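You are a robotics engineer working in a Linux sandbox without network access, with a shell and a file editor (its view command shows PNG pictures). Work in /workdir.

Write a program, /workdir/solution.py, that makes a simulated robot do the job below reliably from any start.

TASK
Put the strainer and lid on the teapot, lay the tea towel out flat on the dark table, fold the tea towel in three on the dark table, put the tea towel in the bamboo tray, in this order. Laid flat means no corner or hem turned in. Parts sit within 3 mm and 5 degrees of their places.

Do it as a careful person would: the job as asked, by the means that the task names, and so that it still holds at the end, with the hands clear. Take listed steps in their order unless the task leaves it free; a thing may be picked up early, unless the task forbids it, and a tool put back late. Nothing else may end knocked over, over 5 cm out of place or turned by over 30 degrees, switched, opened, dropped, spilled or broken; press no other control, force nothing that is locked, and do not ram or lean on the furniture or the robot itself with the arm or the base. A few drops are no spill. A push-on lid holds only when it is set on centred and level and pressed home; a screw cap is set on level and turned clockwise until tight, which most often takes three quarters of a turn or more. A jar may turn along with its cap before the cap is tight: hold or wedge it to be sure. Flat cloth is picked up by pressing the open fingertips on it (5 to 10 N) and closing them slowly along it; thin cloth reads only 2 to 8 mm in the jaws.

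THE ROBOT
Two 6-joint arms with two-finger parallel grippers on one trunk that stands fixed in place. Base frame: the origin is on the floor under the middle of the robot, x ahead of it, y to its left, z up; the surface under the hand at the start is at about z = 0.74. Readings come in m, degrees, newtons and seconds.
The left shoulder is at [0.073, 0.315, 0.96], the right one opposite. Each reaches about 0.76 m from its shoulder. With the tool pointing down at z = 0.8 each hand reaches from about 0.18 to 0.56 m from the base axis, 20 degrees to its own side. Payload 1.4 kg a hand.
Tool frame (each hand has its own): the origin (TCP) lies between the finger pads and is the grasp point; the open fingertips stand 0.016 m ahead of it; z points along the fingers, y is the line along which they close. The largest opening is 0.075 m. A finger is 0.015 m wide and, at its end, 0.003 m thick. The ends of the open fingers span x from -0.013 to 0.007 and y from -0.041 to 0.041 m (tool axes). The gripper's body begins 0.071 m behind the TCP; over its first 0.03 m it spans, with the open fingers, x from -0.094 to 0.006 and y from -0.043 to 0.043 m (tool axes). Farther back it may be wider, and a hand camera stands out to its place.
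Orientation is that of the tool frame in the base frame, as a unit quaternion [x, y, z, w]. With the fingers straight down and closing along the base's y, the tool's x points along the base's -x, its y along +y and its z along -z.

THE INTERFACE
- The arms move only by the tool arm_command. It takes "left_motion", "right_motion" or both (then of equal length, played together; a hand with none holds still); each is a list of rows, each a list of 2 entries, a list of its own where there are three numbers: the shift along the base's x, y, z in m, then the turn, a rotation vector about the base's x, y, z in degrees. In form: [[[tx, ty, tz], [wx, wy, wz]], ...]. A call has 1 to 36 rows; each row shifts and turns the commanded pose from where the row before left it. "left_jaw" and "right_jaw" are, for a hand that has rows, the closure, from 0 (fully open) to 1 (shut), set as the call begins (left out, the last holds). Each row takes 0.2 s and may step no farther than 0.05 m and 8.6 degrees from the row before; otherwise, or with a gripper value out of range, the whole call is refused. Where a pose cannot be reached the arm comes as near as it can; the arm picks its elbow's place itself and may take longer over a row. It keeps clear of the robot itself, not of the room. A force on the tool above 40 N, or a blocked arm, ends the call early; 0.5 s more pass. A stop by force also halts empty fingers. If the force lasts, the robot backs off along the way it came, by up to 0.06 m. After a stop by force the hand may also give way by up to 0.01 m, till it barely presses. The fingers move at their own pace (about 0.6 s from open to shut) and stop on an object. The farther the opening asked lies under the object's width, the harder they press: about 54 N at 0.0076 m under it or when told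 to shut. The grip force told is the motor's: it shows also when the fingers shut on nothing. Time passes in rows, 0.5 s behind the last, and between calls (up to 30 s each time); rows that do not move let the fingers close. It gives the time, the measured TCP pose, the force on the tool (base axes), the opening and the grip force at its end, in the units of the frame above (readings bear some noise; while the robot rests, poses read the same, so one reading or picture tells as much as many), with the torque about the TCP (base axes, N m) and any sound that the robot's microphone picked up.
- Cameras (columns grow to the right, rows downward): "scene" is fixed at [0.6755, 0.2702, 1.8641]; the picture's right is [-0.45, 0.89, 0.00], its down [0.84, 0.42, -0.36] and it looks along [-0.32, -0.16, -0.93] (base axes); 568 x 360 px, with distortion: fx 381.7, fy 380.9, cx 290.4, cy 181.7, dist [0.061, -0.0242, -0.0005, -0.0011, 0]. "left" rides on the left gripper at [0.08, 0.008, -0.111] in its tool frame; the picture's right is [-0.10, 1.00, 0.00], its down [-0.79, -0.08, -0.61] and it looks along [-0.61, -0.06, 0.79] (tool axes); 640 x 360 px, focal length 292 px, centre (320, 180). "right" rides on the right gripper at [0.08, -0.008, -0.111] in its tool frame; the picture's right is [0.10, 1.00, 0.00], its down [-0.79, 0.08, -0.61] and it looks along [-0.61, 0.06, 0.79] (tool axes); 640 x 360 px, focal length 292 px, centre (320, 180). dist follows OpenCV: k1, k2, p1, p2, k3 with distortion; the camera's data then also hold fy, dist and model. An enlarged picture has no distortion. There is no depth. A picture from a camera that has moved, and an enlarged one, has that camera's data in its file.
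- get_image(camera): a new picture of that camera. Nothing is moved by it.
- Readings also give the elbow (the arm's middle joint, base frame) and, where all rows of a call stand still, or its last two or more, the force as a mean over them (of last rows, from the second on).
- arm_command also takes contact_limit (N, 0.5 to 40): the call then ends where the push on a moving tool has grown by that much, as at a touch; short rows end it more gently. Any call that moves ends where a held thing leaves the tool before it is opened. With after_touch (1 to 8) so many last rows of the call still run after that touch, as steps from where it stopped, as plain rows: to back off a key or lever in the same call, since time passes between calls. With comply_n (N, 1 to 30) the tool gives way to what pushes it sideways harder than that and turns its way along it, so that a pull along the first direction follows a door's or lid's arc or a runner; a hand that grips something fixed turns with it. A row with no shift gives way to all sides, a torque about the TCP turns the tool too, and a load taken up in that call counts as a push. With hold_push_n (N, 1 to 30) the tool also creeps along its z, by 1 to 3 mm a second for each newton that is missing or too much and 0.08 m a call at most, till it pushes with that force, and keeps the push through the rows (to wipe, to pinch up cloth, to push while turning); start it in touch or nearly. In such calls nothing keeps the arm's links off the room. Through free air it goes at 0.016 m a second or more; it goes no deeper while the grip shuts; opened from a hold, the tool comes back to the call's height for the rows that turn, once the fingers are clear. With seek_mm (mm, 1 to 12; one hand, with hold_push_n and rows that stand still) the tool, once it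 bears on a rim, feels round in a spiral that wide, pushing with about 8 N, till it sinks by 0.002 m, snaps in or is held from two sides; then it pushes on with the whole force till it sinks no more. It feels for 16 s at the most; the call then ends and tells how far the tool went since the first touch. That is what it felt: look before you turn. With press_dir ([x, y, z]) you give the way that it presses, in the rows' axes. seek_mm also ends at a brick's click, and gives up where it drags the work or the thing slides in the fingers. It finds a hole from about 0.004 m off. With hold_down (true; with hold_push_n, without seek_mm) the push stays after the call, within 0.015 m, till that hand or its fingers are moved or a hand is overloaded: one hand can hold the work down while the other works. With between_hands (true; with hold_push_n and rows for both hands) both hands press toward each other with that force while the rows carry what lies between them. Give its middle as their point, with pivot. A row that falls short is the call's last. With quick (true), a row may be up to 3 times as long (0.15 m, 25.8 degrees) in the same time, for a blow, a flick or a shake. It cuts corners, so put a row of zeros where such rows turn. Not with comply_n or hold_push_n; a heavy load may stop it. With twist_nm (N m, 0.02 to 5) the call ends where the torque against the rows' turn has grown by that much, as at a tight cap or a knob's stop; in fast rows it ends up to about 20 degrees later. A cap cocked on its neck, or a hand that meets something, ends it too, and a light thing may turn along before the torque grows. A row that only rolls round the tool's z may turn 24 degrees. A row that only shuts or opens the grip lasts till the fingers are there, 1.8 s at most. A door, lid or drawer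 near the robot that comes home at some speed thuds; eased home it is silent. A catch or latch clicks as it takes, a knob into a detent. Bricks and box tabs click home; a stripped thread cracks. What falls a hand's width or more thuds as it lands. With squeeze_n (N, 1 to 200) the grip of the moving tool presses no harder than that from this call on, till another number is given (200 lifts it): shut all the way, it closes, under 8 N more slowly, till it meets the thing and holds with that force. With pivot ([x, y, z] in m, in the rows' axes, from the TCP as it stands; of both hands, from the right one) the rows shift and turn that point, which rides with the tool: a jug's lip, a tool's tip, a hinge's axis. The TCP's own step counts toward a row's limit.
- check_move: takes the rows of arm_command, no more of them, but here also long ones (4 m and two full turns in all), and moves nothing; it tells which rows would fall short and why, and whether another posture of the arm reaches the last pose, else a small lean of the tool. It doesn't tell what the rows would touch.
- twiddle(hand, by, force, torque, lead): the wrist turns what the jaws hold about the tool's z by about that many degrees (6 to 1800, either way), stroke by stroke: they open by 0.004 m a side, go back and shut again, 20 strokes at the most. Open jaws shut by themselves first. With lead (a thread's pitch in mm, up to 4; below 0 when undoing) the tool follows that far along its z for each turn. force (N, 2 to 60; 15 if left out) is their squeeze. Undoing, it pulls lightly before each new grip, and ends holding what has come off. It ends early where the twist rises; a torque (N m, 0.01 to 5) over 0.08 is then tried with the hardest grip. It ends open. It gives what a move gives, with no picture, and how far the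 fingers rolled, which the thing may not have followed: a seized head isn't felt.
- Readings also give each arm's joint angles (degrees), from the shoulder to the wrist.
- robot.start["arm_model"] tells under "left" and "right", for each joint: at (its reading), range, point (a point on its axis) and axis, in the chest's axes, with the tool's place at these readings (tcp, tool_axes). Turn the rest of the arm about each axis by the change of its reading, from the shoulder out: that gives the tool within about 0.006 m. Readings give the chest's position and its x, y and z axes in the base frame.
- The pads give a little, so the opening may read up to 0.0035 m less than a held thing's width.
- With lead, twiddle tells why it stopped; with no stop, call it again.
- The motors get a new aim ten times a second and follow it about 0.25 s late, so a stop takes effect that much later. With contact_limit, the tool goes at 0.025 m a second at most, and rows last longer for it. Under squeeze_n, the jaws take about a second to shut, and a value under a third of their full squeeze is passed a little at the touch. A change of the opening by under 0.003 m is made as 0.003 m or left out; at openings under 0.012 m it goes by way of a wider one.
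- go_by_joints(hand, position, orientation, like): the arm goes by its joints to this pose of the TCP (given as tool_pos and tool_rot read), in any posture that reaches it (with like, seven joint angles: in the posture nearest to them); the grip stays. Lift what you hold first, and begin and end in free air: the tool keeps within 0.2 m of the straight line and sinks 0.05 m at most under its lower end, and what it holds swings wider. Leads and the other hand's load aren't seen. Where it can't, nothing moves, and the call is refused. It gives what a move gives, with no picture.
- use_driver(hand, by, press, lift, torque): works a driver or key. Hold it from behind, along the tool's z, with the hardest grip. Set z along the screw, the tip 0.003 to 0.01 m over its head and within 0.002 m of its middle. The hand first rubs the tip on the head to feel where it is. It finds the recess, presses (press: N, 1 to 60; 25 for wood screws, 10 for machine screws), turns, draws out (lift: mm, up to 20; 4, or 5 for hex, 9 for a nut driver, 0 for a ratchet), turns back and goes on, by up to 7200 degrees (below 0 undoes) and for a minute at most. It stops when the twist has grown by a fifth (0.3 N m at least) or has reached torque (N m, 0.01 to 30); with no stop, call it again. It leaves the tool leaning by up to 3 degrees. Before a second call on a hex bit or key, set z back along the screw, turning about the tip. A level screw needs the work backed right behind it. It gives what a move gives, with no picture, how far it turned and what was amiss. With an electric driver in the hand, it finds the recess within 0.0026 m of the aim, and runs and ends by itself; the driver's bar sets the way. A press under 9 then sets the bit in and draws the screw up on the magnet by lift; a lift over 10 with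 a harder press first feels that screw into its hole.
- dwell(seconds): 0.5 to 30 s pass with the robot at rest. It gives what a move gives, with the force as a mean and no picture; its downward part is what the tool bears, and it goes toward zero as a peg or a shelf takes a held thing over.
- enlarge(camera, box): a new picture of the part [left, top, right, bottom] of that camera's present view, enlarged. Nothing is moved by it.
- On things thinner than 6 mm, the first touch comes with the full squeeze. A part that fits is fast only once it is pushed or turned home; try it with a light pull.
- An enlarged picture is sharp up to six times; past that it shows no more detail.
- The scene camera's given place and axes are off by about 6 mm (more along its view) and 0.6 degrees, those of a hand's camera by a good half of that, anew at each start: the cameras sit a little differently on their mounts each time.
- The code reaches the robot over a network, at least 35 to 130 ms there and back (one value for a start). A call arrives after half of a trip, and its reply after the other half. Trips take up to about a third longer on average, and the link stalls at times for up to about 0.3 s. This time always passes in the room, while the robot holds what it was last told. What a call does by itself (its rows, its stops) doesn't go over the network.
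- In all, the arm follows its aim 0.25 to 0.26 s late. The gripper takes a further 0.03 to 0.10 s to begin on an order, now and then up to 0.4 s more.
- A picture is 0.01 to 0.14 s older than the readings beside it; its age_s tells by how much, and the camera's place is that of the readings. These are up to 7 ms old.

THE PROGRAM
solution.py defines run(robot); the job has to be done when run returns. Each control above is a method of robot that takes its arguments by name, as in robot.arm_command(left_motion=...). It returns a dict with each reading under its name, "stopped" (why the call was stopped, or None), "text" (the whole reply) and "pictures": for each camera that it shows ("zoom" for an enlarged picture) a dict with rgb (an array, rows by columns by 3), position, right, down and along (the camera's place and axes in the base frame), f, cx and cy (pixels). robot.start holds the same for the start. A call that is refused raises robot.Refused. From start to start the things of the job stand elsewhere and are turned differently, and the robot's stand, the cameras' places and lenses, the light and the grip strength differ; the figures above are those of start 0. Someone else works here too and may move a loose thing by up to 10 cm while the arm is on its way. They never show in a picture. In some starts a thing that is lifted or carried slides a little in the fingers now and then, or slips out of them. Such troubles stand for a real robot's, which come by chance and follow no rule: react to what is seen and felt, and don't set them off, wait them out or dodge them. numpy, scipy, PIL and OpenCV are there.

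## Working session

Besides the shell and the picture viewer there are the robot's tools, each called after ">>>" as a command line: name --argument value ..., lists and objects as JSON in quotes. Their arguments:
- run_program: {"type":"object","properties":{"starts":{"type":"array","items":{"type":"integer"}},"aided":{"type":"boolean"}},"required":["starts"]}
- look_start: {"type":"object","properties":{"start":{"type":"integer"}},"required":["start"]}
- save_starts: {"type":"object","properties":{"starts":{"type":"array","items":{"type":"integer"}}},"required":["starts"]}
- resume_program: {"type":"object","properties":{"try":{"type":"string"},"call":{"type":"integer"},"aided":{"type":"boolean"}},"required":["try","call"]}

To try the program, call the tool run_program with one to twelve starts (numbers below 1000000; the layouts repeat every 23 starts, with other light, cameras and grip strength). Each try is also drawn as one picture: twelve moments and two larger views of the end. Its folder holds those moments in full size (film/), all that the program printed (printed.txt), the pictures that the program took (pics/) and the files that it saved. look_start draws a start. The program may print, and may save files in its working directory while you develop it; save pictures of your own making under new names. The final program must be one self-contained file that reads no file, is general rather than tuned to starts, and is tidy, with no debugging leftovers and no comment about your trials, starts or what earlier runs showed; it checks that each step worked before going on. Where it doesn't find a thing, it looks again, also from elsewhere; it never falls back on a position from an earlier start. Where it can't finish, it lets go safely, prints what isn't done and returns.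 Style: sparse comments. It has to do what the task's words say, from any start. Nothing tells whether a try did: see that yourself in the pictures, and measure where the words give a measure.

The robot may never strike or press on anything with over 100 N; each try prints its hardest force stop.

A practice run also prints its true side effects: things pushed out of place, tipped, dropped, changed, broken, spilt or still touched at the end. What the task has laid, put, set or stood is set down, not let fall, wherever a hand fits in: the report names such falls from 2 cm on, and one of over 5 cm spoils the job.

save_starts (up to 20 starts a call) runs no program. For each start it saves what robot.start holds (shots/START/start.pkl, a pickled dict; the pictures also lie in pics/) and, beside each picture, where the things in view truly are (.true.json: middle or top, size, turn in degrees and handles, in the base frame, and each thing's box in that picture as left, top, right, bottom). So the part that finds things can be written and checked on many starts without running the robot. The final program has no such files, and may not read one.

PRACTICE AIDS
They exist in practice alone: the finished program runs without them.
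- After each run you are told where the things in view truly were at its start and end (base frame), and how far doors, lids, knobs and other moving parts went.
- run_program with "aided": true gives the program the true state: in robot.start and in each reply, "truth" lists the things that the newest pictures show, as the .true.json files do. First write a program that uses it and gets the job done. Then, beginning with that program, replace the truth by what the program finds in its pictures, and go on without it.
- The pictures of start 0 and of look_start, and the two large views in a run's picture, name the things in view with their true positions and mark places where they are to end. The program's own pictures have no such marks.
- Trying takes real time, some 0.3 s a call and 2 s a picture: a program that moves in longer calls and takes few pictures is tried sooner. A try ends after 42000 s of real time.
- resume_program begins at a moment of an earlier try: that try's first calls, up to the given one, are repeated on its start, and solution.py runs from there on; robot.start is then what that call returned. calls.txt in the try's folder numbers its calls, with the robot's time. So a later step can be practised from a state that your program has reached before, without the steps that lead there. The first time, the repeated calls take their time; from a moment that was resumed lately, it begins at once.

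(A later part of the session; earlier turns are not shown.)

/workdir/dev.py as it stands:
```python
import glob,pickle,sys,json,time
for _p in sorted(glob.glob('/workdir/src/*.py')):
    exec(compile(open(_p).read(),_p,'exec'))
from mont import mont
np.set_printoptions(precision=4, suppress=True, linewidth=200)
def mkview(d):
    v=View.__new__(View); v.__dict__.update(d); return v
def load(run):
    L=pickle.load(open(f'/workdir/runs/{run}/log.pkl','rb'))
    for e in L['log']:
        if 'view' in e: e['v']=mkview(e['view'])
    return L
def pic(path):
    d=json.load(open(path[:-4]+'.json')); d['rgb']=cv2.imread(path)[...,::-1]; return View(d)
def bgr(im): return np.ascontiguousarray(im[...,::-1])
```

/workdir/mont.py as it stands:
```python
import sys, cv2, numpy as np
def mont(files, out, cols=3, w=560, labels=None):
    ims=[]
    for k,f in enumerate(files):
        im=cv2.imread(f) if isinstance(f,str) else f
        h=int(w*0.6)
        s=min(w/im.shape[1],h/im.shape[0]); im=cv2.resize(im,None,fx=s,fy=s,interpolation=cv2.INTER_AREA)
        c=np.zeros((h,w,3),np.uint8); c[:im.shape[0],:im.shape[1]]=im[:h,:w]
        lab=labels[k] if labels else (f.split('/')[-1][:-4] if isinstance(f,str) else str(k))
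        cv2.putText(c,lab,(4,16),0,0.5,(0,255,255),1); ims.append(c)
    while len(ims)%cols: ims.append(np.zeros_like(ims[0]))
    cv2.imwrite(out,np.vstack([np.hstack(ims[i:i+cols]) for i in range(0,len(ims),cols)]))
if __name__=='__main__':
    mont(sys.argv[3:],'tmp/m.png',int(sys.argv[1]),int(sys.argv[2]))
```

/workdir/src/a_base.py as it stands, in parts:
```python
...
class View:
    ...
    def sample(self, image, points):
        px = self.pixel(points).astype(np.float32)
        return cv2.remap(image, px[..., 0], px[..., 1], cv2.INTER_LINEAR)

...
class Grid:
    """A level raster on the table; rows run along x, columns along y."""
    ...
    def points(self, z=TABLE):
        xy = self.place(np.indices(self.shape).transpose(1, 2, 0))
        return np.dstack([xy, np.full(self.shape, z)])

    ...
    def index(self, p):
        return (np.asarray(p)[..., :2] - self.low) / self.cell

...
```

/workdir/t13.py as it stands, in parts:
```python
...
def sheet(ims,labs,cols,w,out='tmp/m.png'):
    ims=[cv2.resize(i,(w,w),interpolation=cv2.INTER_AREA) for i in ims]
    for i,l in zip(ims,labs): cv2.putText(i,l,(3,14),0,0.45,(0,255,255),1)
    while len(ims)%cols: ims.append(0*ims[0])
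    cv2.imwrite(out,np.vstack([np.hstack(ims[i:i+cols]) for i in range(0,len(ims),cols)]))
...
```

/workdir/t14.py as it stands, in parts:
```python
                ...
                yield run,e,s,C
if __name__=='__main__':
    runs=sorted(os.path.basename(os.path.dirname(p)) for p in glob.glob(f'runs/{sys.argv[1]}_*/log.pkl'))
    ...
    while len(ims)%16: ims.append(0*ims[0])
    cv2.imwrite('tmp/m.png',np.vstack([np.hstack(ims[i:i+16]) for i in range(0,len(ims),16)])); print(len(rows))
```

>>> run_program --starts '[0,2,5,9,13,16]' --aided true

```text
start 0: the program ran to its end; ended at 197 s after 118 calls; force stops 0; side effects: none; picture: runs/010_start0/film.png
truly, at the start (base frame, m): teapot middle [0.397, 0.52, 0.778], turned 62.0 degrees; tea strainer middle [0.283, 0.29, 0.77], turned -4.0 degrees; teapot lid middle [0.353, 0.19, 0.757], turned -62.0 degrees; tea towel middle [0.385, -0.03, 0.76], its own corners [[0.403, 0.072, 0.741], [0.347, 0.009, 0.741], [0.399, -0.177, 0.741], [0.389, -0.053, 0.796]], 18% lying open; dark table top [0.485, 0.05, 0.74], turned -90.0 degrees; towel tray top [0.41, -0.31, 0.746], turned -90.0 degrees; bamboo tray middle [0.41, -0.31, 0.751], turned -90.0 degrees
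truly, at the end (base frame, m): teapot middle [0.397, 0.52, 0.778], turned 62.0 degrees; tea strainer middle [0.283, 0.29, 0.77], turned -4.0 degrees; teapot lid middle [0.353, 0.19, 0.757], turned -62.0 degrees; tea towel middle [0.376, -0.15, 0.754], its own corners [[0.271, 0.032, 0.741], [0.388, -0.037, 0.751], [0.431, -0.353, 0.762], [0.345, -0.171, 0.741]], 41% lying open; dark table top [0.485, 0.05, 0.74], turned -90.0 degrees; towel tray top [0.41, -0.311, 0.746], turned -90.0 degrees; bamboo tray middle [0.41, -0.311, 0.751], turned -90.0 degrees

start 2: the program ran to its end; ended at 186 s after 110 calls; force stops 0; side effects: none; picture: runs/010_start2/film.png
truly, at the start (base frame, m): teapot middle [0.479, 0.326, 0.778], turned -41.0 degrees; tea strainer middle [0.296, 0.349, 0.77], turned 75.0 degrees; teapot lid middle [0.348, 0.034, 0.757], turned -171.0 degrees; tea towel middle [0.514, -0.111, 0.76], its own corners [[0.525, 0.004, 0.741], [0.471, -0.075, 0.741], [0.538, -0.246, 0.743], [0.532, -0.143, 0.782]], 21% lying open; dark table top [0.535, -0.05, 0.74], turned -90.0 degrees; towel tray top [0.46, -0.41, 0.746], turned -90.0 degrees; bamboo tray middle [0.46, -0.41, 0.751], turned -90.0 degrees
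truly, at the end (base frame, m): teapot middle [0.479, 0.326, 0.778], turned -41.0 degrees; tea strainer middle [0.296, 0.349, 0.77], turned 75.0 degrees; teapot lid middle [0.348, 0.034, 0.757], turned -171.0 degrees; tea towel middle [0.453, -0.138, 0.753], its own corners [[0.458, -0.095, 0.774], [0.438, -0.352, 0.747], [0.496, -0.01, 0.743], [0.559, 0.006, 0.756]], 37% lying open; dark table top [0.535, -0.05, 0.74], turned -90.0 degrees; towel tray top [0.46, -0.411, 0.746], turned -90.0 degrees; bamboo tray middle [0.46, -0.411, 0.751], turned -90.0 degrees

start 5: the program ran to its end; ended at 179 s after 105 calls; force stops 2, the hardest at 63 N; side effects: none; picture: runs/010_start5/film.png
truly, at the start (base frame, m): teapot middle [0.444, 0.345, 0.778], turned -73.0 degrees; tea strainer middle [0.366, 0.5, 0.77], turned -106.0 degrees; teapot lid middle [0.297, 0.207, 0.757], turned 71.0 degrees; tea towel middle [0.473, -0.055, 0.762], its own corners [[0.435, 0.053, 0.741], [0.428, -0.029, 0.741], [0.561, -0.152, 0.741], [0.434, -0.084, 0.772]], 19% lying open; dark table top [0.485, 0.0, 0.74], turned -90.0 degrees; towel tray top [0.41, -0.36, 0.746], turned -90.0 degrees; bamboo tray middle [0.41, -0.36, 0.751], turned -90.0 degrees
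truly, at the end (base frame, m): teapot middle [0.444, 0.345, 0.778], turned -73.0 degrees; tea strainer middle [0.366, 0.5, 0.77], turned -106.0 degrees; teapot lid middle [0.297, 0.207, 0.757], turned 71.0 degrees; tea towel middle [0.424, -0.096, 0.744], its own corners [[0.574, 0.106, 0.741], [0.292, 0.11, 0.742], [0.28, -0.286, 0.747], [0.565, -0.29, 0.747]], 94% lying open; dark table top [0.485, 0.0, 0.74], turned -90.0 degrees; towel tray top [0.41, -0.36, 0.746], turned -90.0 degrees; bamboo tray middle [0.41, -0.36, 0.751], turned -90.0 degrees

start 9: the program ran to its end; ended at 191 s after 119 calls; force stops 0; side effects: none; picture: runs/010_start9/film.png
truly, at the start (base frame, m): teapot middle [0.554, 0.346, 0.778], turned -81.0 degrees; tea strainer middle [0.321, 0.429, 0.77], turned -38.0 degrees; teapot lid middle [0.366, 0.245, 0.757], turned -143.0 degrees; tea towel middle [0.456, -0.075, 0.761], its own corners [[0.382, 0.016, 0.741], [0.395, -0.081, 0.741], [0.566, -0.156, 0.744], [0.476, -0.155, 0.765]], 19% lying open; dark table top [0.535, 0.0, 0.74], turned -90.0 degrees; towel tray top [0.46, -0.36, 0.746], turned -90.0 degrees; bamboo tray middle [0.46, -0.36, 0.751], turned -90.0 degrees
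truly, at the end (base frame, m): teapot middle [0.554, 0.346, 0.778], turned -81.0 degrees; tea strainer middle [0.321, 0.429, 0.77], turned -38.0 degrees; teapot lid middle [0.366, 0.245, 0.757], turned -143.0 degrees; tea towel middle [0.448, 0.017, 0.742], its own corners [[0.657, -0.126, 0.746], [0.609, 0.16, 0.741], [0.258, 0.147, 0.761], [0.254, -0.128, 0.741]], 93% lying open; dark table top [0.535, 0.0, 0.74], turned -90.0 degrees; towel tray top [0.46, -0.36, 0.746], turned -90.0 degrees; bamboo tray middle [0.46, -0.36, 0.751], turned -90.0 degrees

start 13: the program ran to its end; ended at 201 s after 114 calls; force stops 0; side effects: none; picture: runs/010_start13/film.png
truly, at the start (base frame, m): teapot middle [0.596, 0.303, 0.778], turned 60.0 degrees; tea strainer middle [0.336, 0.488, 0.77], turned -88.0 degrees; teapot lid middle [0.402, 0.309, 0.757], turned -52.0 degrees; tea towel middle [0.55, -0.004, 0.762], its own corners [[0.488, 0.102, 0.741], [0.487, 0.009, 0.741], [0.645, -0.101, 0.741], [0.515, -0.05, 0.754]], 19% lying open; dark table top [0.535, 0.05, 0.74], turned -90.0 degrees; towel tray top [0.46, -0.31, 0.746], turned -90.0 degrees; bamboo tray middle [0.46, -0.31, 0.751], turned -90.0 degrees
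truly, at the end (base frame, m): teapot middle [0.596, 0.303, 0.778], turned 60.0 degrees; tea strainer middle [0.336, 0.488, 0.77], turned -88.0 degrees; teapot lid middle [0.402, 0.309, 0.757], turned -52.0 degrees; tea towel middle [0.318, -0.071, 0.757], its own corners [[0.257, -0.047, 0.756], [0.337, 0.108, 0.759], [0.294, -0.017, 0.768], [0.324, -0.264, 0.753]], 33% lying open; dark table top [0.535, 0.05, 0.74], turned -90.0 degrees; towel tray top [0.461, -0.311, 0.746], turned -90.0 degrees; bamboo tray middle [0.461, -0.311, 0.751], turned -90.0 degrees

start 16: the program ran to its end; ended at 174 s after 104 calls; force stops 0; side effects: none; picture: runs/010_start16/film.png
truly, at the start (base frame, m): teapot middle [0.521, 0.321, 0.778], turned -149.0 degrees; tea strainer middle [0.285, 0.182, 0.77], turned -2.0 degrees; teapot lid middle [0.343, 0.086, 0.757], turned -29.0 degrees; tea towel middle [0.404, -0.073, 0.762], its own corners [[0.353, 0.042, 0.741], [0.337, -0.05, 0.741], [0.463, -0.18, 0.741], [0.375, -0.102, 0.78]], 19% lying open; dark table top [0.485, -0.05, 0.74], turned -90.0 degrees; towel tray top [0.41, -0.41, 0.746], turned -90.0 degrees; bamboo tray middle [0.41, -0.41, 0.751], turned -90.0 degrees
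truly, at the end (base frame, m): teapot middle [0.521, 0.321, 0.778], turned -149.0 degrees; tea strainer middle [0.285, 0.182, 0.77], turned -2.0 degrees; teapot lid middle [0.343, 0.086, 0.757], turned -29.0 degrees; tea towel middle [0.425, -0.1, 0.744], its own corners [[0.268, 0.04, 0.755], [0.275, -0.238, 0.772], [0.658, -0.198, 0.741], [0.531, 0.053, 0.741]], 71% lying open; dark table top [0.485, -0.05, 0.74], turned -90.0 degrees; towel tray top [0.411, -0.41, 0.746], turned -90.0 degrees; bamboo tray middle [0.411, -0.41, 0.751], turned -90.0 degrees
```

```bash
cd /workdir && cat > sheet.py <<'E'
# python3 sheet.py RUNNO starts... : one row per start, ortho views (robot at bottom, +y left) with picks
from dev import *
import os
def ortho(e,off=None,cell=0.002,low=(0.15,-0.5),high=(0.77,0.25)):
    G=Grid(low,high,cell); im=bgr(e['v'].sample(e['v'].rgb,G.points(0.743))).copy()
    ix=lambda p:tuple(int(round(a)) for a in G.index(p)[::-1])
    for h,c in e.get('pick',{}).items():
        cv2.circle(im,ix(c[0]+c[1]*0.015),int(0.014/cell),(0,0,255) if h=='right' else (0,255,0),2)
    return np.ascontiguousarray(im[::-1,::-1])
if __name__=='__main__':
    run=sys.argv[1]; rows=[]; W=int(os.environ.get('W',270)); pat=os.environ.get('P','')
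    for s in sys.argv[2:]:
        ims=[]
        for e in load(f'{run}_start{s}')['log']:
            if e['tag'][0]=='~' or not e['tag'].startswith(pat): continue
            im=ortho(e,cell=0.75/W); t=e.get('truth')
            cv2.putText(im,f"{s} {e['tag']} {t['lies_open'] if t else ''}",(3,14),0,0.5,(0,255,255),1); ims.append(im)
        C=int(os.environ.get('C',7))
        for i in range(0,len(ims),C): rows.append(np.hstack((ims[i:i+C]+[0*ims[0]]*C)[:C]))
    cv2.imwrite('tmp/m.png',np.vstack(rows))
E
python3 sheet.py 010 0 2 5 9 13 16; for s in 0 2 5 9 13 16; do echo == $s; grep -E "span|widths|missed|plot|Error|stop|force" runs/010_start$s/log.txt | sed -E 's/array//g; s/np.float64//g; s/([0-9]\.[0-9]{3})[0-9]+/\1/g; s/  +/ /g' | grep -v plot | tr '\n' ';' | cut -c1-700; echo; done
```

```text
== 0
 widths [0.002]; widths [0.001]; widths [0.003]; widths [0.002]; widths [0.002, 0.002]; span 0.368 apart 0.213; widths [0.002];

== 2
 widths [0.002]; widths [0.002]; widths [0.002]; widths [0.002]; widths [0.003]; widths [0.002];

== 5
 widths [0.002]; missed; missed; widths [0.002, 0.002]; span 0.264 apart 0.215; widths [0.001, 0.002]; span 0.390 apart 0.374; missed;

== 9
 widths [0.002]; widths [0.003, 0.002]; span 0.398 apart 0.4; widths [0.003, 0.001]; span 0.240 apart 0.212; widths [0.003, 0.001]; span 0.242 apart 0.221; missed; widths [0.002, 0.002]; span 0.264 apart 0.238;

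== 13
 widths [0.006]; widths [0.001]; widths [0.002, 0.001]; span 0.322 apart 0.299; widths [0.003]; widths [0.003]; widths [0.004];

== 16
 widths [0.003]; widths [0.001, 0.003]; span 0.400 apart 0.366; missed; widths [0.002, 0.001]; span 0.283 apart 0.248; missed; missed;
```

View /workdir/tmp/m.png

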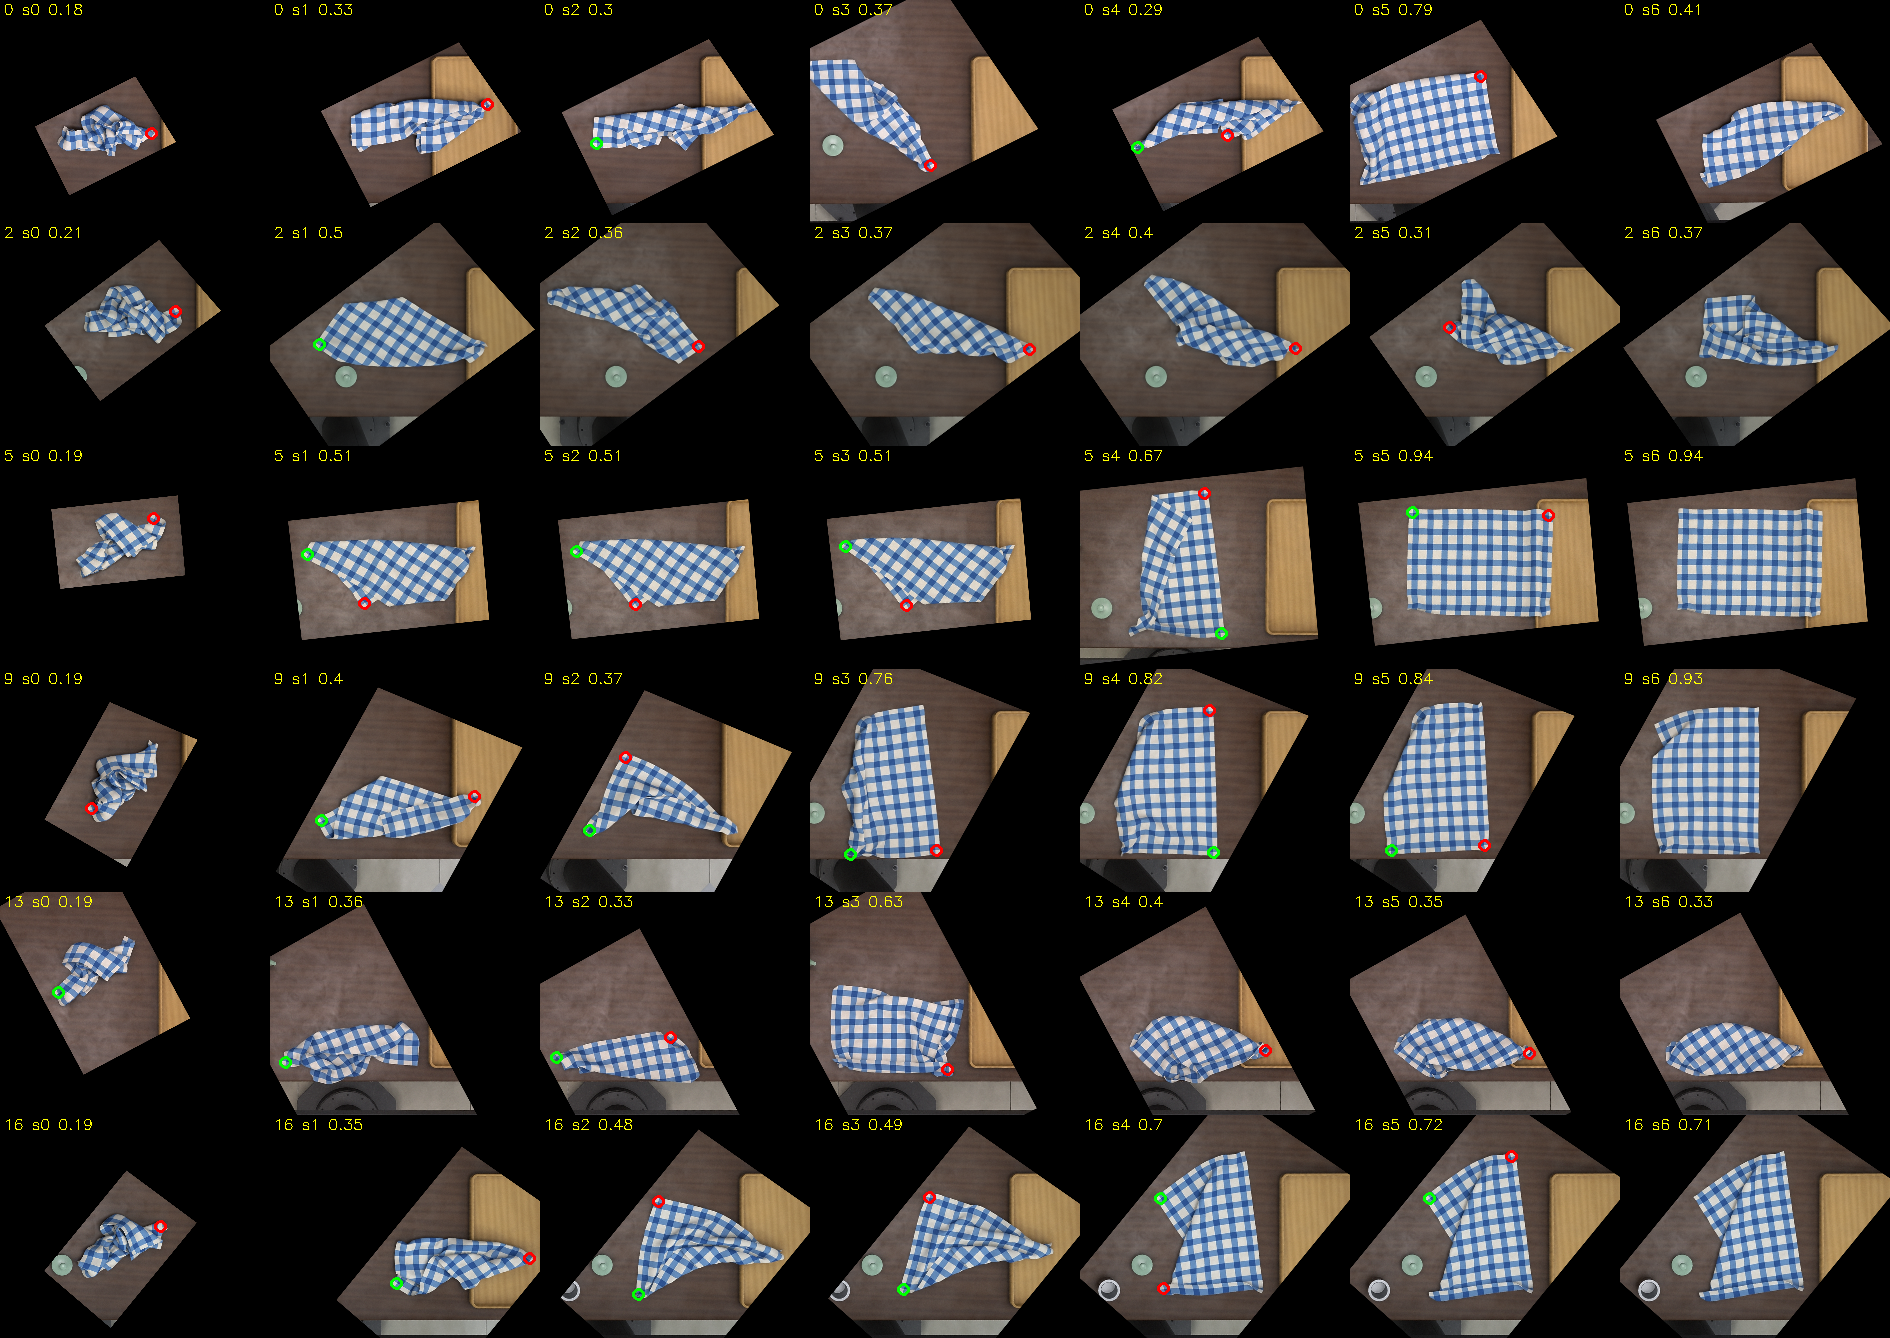

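```bash
cd /workdir && python3 - <<'E'
from dev import *
ims=[];lab=[]
for s,ks in ((9,(1,2,3,4)),(16,(1,2)),(5,(1,2))):
    H=[e for e in load(f'010_start{s}')['log'] if e['tag'][0]=='~']
    for k in ks: ims.append(bgr(H[k]['v'].rgb)); lab.append(f'{s} {k}')
mont(ims,'tmp/m.png',4,470,lab)
E
sed -E 's/array//g; s/np.float64//g; s/([0-9]\.[0-9]{3})[0-9]+/\1/g; s/  +/ /g' runs/010_start9/log.txt | sed -n 18,50p | cut -c1-210; grep -n -i -B1 -A1 "stop\|force" runs/010_start5/calls.txt | head -20; head -c 600 runs/010_start5/printed.txt
```

```text
s2 area 0.046 box [0.427 0.23 ] call 51 t 82.0 real 495
 towel [[0.321, -0.287, 0.747], [0.413, -0.027, 0.776], [0.316, 0.133, 0.76], [0.533, 0.023, 0.743]] open 0.37 top 0.778 sides [0.277 0.188 0.244 0.376] diag [0.42 0.134]
checkpoint s2 call 51
 pick {'left': (([0.31 , 0.124]), (0.29), False), 'right': (([0.537, 0.015]), (1.0), True)}
 widths [0.003, 0.001]
 span 0.240 apart 0.212
 plot short {'left': ([0.259 , 0.120]), 'right': ([ 0.259 , -0.120])} [1. 0.]
[hang] t=103.2 real=630 | l: [0.65 0.122 1.138] F=[-5. -1. -3.] w=3.1 gf=51.2 | r: [ 0.652 -0.106 1.144] F=[-3. 1. -2.] w=1.4 gf=50.4
 towel [[0.685, -0.037, 0.748], [0.664, 0.146, 0.814], [0.64, 0.129, 1.124], [0.655, -0.09, 1.147]] open 0.12 top 1.178 sides [0.196 0.311 0.221 0.404] diag [0.413 0.408]
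s3 area 0.093 box [0.435 0.265] call 70 t 114.2 real 700
 towel [[0.664, -0.057, 0.741], [0.515, 0.129, 0.741], [0.241, 0.157, 0.755], [0.251, -0.105, 0.743]] open 0.76 top 0.779 sides [0.238 0.276 0.262 0.416] diag [0.474 0.353]
checkpoint s3 call 70
 pick {'left': (([0.243, 0.148]), (0.57), False), 'right': (([ 0.254, -0.114]), (1.0), True)}
 widths [0.003, 0.001]
 span 0.242 apart 0.221
 plot short {'left': ([0.259 , 0.121]), 'right': ([ 0.259 , -0.121])} [1. 0.]
[hang] t=133.6 real=824 | l: [0.655 0.126 1.14 ] F=[-4. -1. -2.] w=3.1 gf=50.5 | r: [ 0.655 -0.128 1.141] F=[3. 2. 2.] w=1.7 gf=51.5
 towel [[0.676, -0.041, 0.742], [0.606, 0.092, 0.815], [0.647, 0.133, 1.133], [0.653, -0.109, 1.128]] open 0.09 top 1.164 sides [0.167 0.323 0.242 0.393] diag [0.429 0.375]
s4 area 0.100 box [0.416 0.284] call 89 t 143.8 real 877
 towel [[0.659, -0.112, 0.741], [0.535, 0.097, 0.741], [0.25, 0.143, 0.76], [0.244, -0.126, 0.741]] open 0.82 top 0.766 sides [0.243 0.289 0.27 0.415] diag [0.482 0.367]
checkpoint s4 call 89
 pick {'left': (([ 0.247, -0.134]), (1.0), True), 'right': (([ 0.664, -0.121]), (1.0), True)}
 missed
s5 area 0.103 box [0.415 0.292] call 100 t 161.3 real 944
 towel [[0.672, -0.104, 0.747], [0.544, 0.092, 0.741], [0.251, 0.15, 0.755], [0.265, -0.131, 0.741]] open 0.84 top 0.766 sides [0.234 0.299 0.282 0.408] diag [0.492 0.357]
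checkpoint s5 call 100
 pick {'left': (([0.25 , 0.141]), (0.72), True), 'right': (([ 0.268, -0.137]), np.float32(0.82), True)}
 widths [0.002, 0.002]
 span 0.264 apart 0.238
 plot short {'left': ([0.259 , 0.132]), 'right': ([ 0.259 , -0.132])} [1. 0.]
[hang] t=180.5 real=1042 | l: [0.65 0.132 1.14 ] F=[-1. -2. -0.] w=2.4 gf=41.7 | r: [ 0.655 -0.136 1.144] F=[-5. 2. -3.] w=2.0 gf=47.5
 towel [[0.695, -0.116, 0.775], [0.659, 0.162, 0.792], [0.64, 0.137, 1.14], [0.661, -0.111, 1.129]] open 0.08 top 1.166 sides [0.281 0.349 0.249 0.356] diag [0.448 0.434]
s6 area 0.115 box [0.409 0.302] call 119 t 191.1 real 1092
```

View /workdir/tmp/m.png

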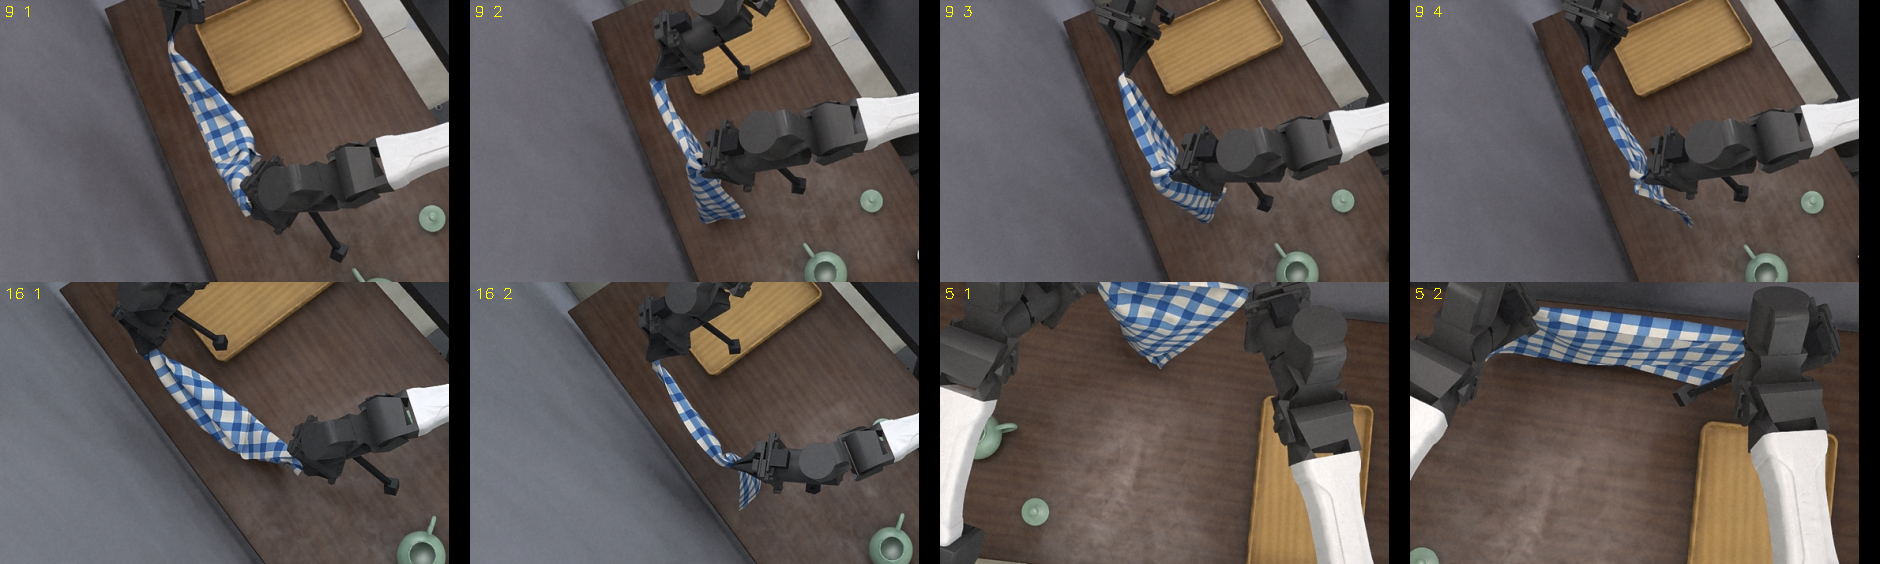

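```bash
cd /workdir
sed -E 's/array//g; s/np.float64//g; s/([0-9]\.[0-9]{3})[0-9]+/\1/g; s/  +/ /g' runs/010_start5/log.txt | grep -v "^check" | sed -n 8,50p | cut -c1-200; sed -n 34,60p runs/010_start5/calls.txt | tr '\n' ';'; ls runs/010_start5/film runs/010_start5/pics | tr '\n' ' ' | sed 's/[0-9a-z_]*\.json//g'
```

```text
s1 area 0.062 box [0.48 0.192] call 35 t 47.0 real 239
 towel [[0.443, 0.179, 0.741], [0.296, 0.007, 0.741], [0.466, -0.3, 0.747], [0.38, -0.15, 0.741]] open 0.51 top 0.778 sides [0.226 0.351 0.173 0.335] diag [0.48 0.178]
 pick {'left': (([0.462, 0.159]), (1.0), True), 'right': (([ 0.316, -0.013]), (1.0), True)}
 missed
s2 area 0.062 box [0.481 0.199] call 46 t 65.5 real 310
 towel [[0.451, 0.181, 0.749], [0.292, 0.006, 0.741], [0.468, -0.298, 0.747], [0.38, -0.15, 0.741]] open 0.51 top 0.778 sides [0.237 0.351 0.172 0.339] diag [0.479 0.179]
 pick {'left': (([0.471, 0.161]), (0.85), True), 'right': (([ 0.313, -0.013]), (1.0), True)}
 missed
s3 area 0.062 box [0.483 0.204] call 57 t 87.4 real 426
 towel [[0.466, 0.185, 0.757], [0.29, 0.004, 0.741], [0.471, -0.296, 0.75], [0.379, -0.145, 0.741]] open 0.51 top 0.776 sides [0.253 0.35 0.177 0.342] diag [0.481 0.174]
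 pick {'left': (([0.49 , 0.166]), np.float32(0.58), False), 'right': (([ 0.311, -0.016]), (1.0), True)}
 widths [0.002, 0.002]
 span 0.264 apart 0.215
 plot short {'left': ([0.245 , 0.112]), 'right': ([ 0.245 , -0.152])} [1. 0.]
[hang] t=112.8 real=606 | l: [0.64 0.12 1.148] F=[ 0. -2. -0.] w=2.1 gf=53.6 | r: [ 0.637 -0.152 1.142] F=[-4. 1. -2.] w=1.8 gf=6.5
 towel [[0.612, 0.14, 1.134], [0.626, -0.128, 1.127], [0.625, -0.023, 0.744], [0.629, 0.0, 0.836]] open 0.1 top 1.17 sides [0.268 0.397 0.095 0.33 ] diag [0.423 0.318]
s4 area 0.082 box [0.415 0.269] call 77 t 123.5 real 666
 towel [[0.218, 0.128, 0.741], [0.218, -0.135, 0.745], [0.628, -0.087, 0.741], [0.543, -0.044, 0.742]] open 0.67 top 0.771 sides [0.263 0.413 0.095 0.368] diag [0.463 0.338]
 pick {'left': (([ 0.237, -0.155]), (1.0), True), 'right': (([ 0.649, -0.108]), (1.0), True)}
 widths [0.001, 0.002]
 span 0.390 apart 0.374
 plot diagonal {'left': ([0.325, 0.095]), 'right': ([ 0.325, -0.295])} [1. 0.]
[hang] t=143.7 real=800 | l: [0.669 0.097 1.016] F=[-1. 0. 0.] w=1.8 gf=54.2 | r: [ 0.673 -0.29 1.012] F=[2. 0. 2.] w=1.8 gf=53.9
 towel [[0.66, 0.138, 0.76], [0.656, 0.114, 0.998], [0.667, -0.278, 0.996], [0.657, -0.264, 0.741]] open 0.15 top 1.026 sides [0.239 0.392 0.256 0.402] diag [0.478 0.457]
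s5 area 0.117 box [0.405 0.3 ] call 94 t 154.4 real 865
 towel [[0.574, 0.106, 0.741], [0.292, 0.11, 0.742], [0.281, -0.286, 0.747], [0.563, -0.291, 0.747]] open 0.94 top 0.766 sides [0.282 0.396 0.282 0.397] diag [0.489 0.484]
 pick {'left': (([0.595, 0.087]), (1.0), True), 'right': (([ 0.585, -0.315]), np.float32(0.86), True)}
 missed
s6 area 0.117 box [0.404 0.302] call 105 t 178.6 real 927
 towel [[0.574, 0.106, 0.741], [0.292, 0.11, 0.742], [0.28, -0.286, 0.747], [0.565, -0.29, 0.747]] open 0.94 top 0.766 sides [0.282 0.396 0.285 0.396] diag [0.49 0.484]
34 47.0 s get_image;35 47.1 s enlarge;36 52.4 s arm_command;37 52.5 s get_image;38 53.2 s get_image;39 55.4 s arm_command;40 56.8 s arm_command;41 58.8 s arm_command;42 60.0 s arm_command;43 61.0 s arm_command;44 65.5 s arm_command;45 65.6 s get_image;46 65.7 s enlarge;47 70.6 s arm_command;48 70.7 s get_image;49 71.1 s get_image;50 73.2 s arm_command;51 74.5 s arm_command;52 80.3 s arm_command;53 81.5 s arm_command;54 82.5 s arm_command;55 87.4 s arm_command;56 87.5 s get_image;57 87.6 s enlarge;58 93.0 s arm_command;59 93.0 s get_image;60 93.7 s get_image;runs/010_start5/film: 00_0s.png 01_21s.png 02_34s.png 03_47s.png 04_59s.png 05_71s.png 06_87s.png 07_109s.png 08_124s.png 09_139s.png 10_163s.png 11_179s.png  runs/010_start5/pics:  000_left.png  000_right.png  000_scene.png  002_scene.png  003_zoom.png  004_zoom.png  005_zoom.png  006_zoom.png  007_zoom.png  008_zoom.png  010_left.png  011_right.png  014_left.png  015_right.png  017_left.png  018_right.png  021_scene.png  022_zoom.png  024_right.png  033_zoom.png  040_scene.png  041_zoom.png  044_left.png  045_right.png  054_scene.png  055_zoom.png  058_left.png  059_right.png  068_scene.png  069_zoom.png  072_left.png  073_right.png  086_zoom.png  093_scene.png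  094_zoom.png  096_left.png  097_right.png  107_zoom.png  113_scene.png  114_zoom.png  116_left.png  118_right.png  126_scene.png  127_zoom.png 
```

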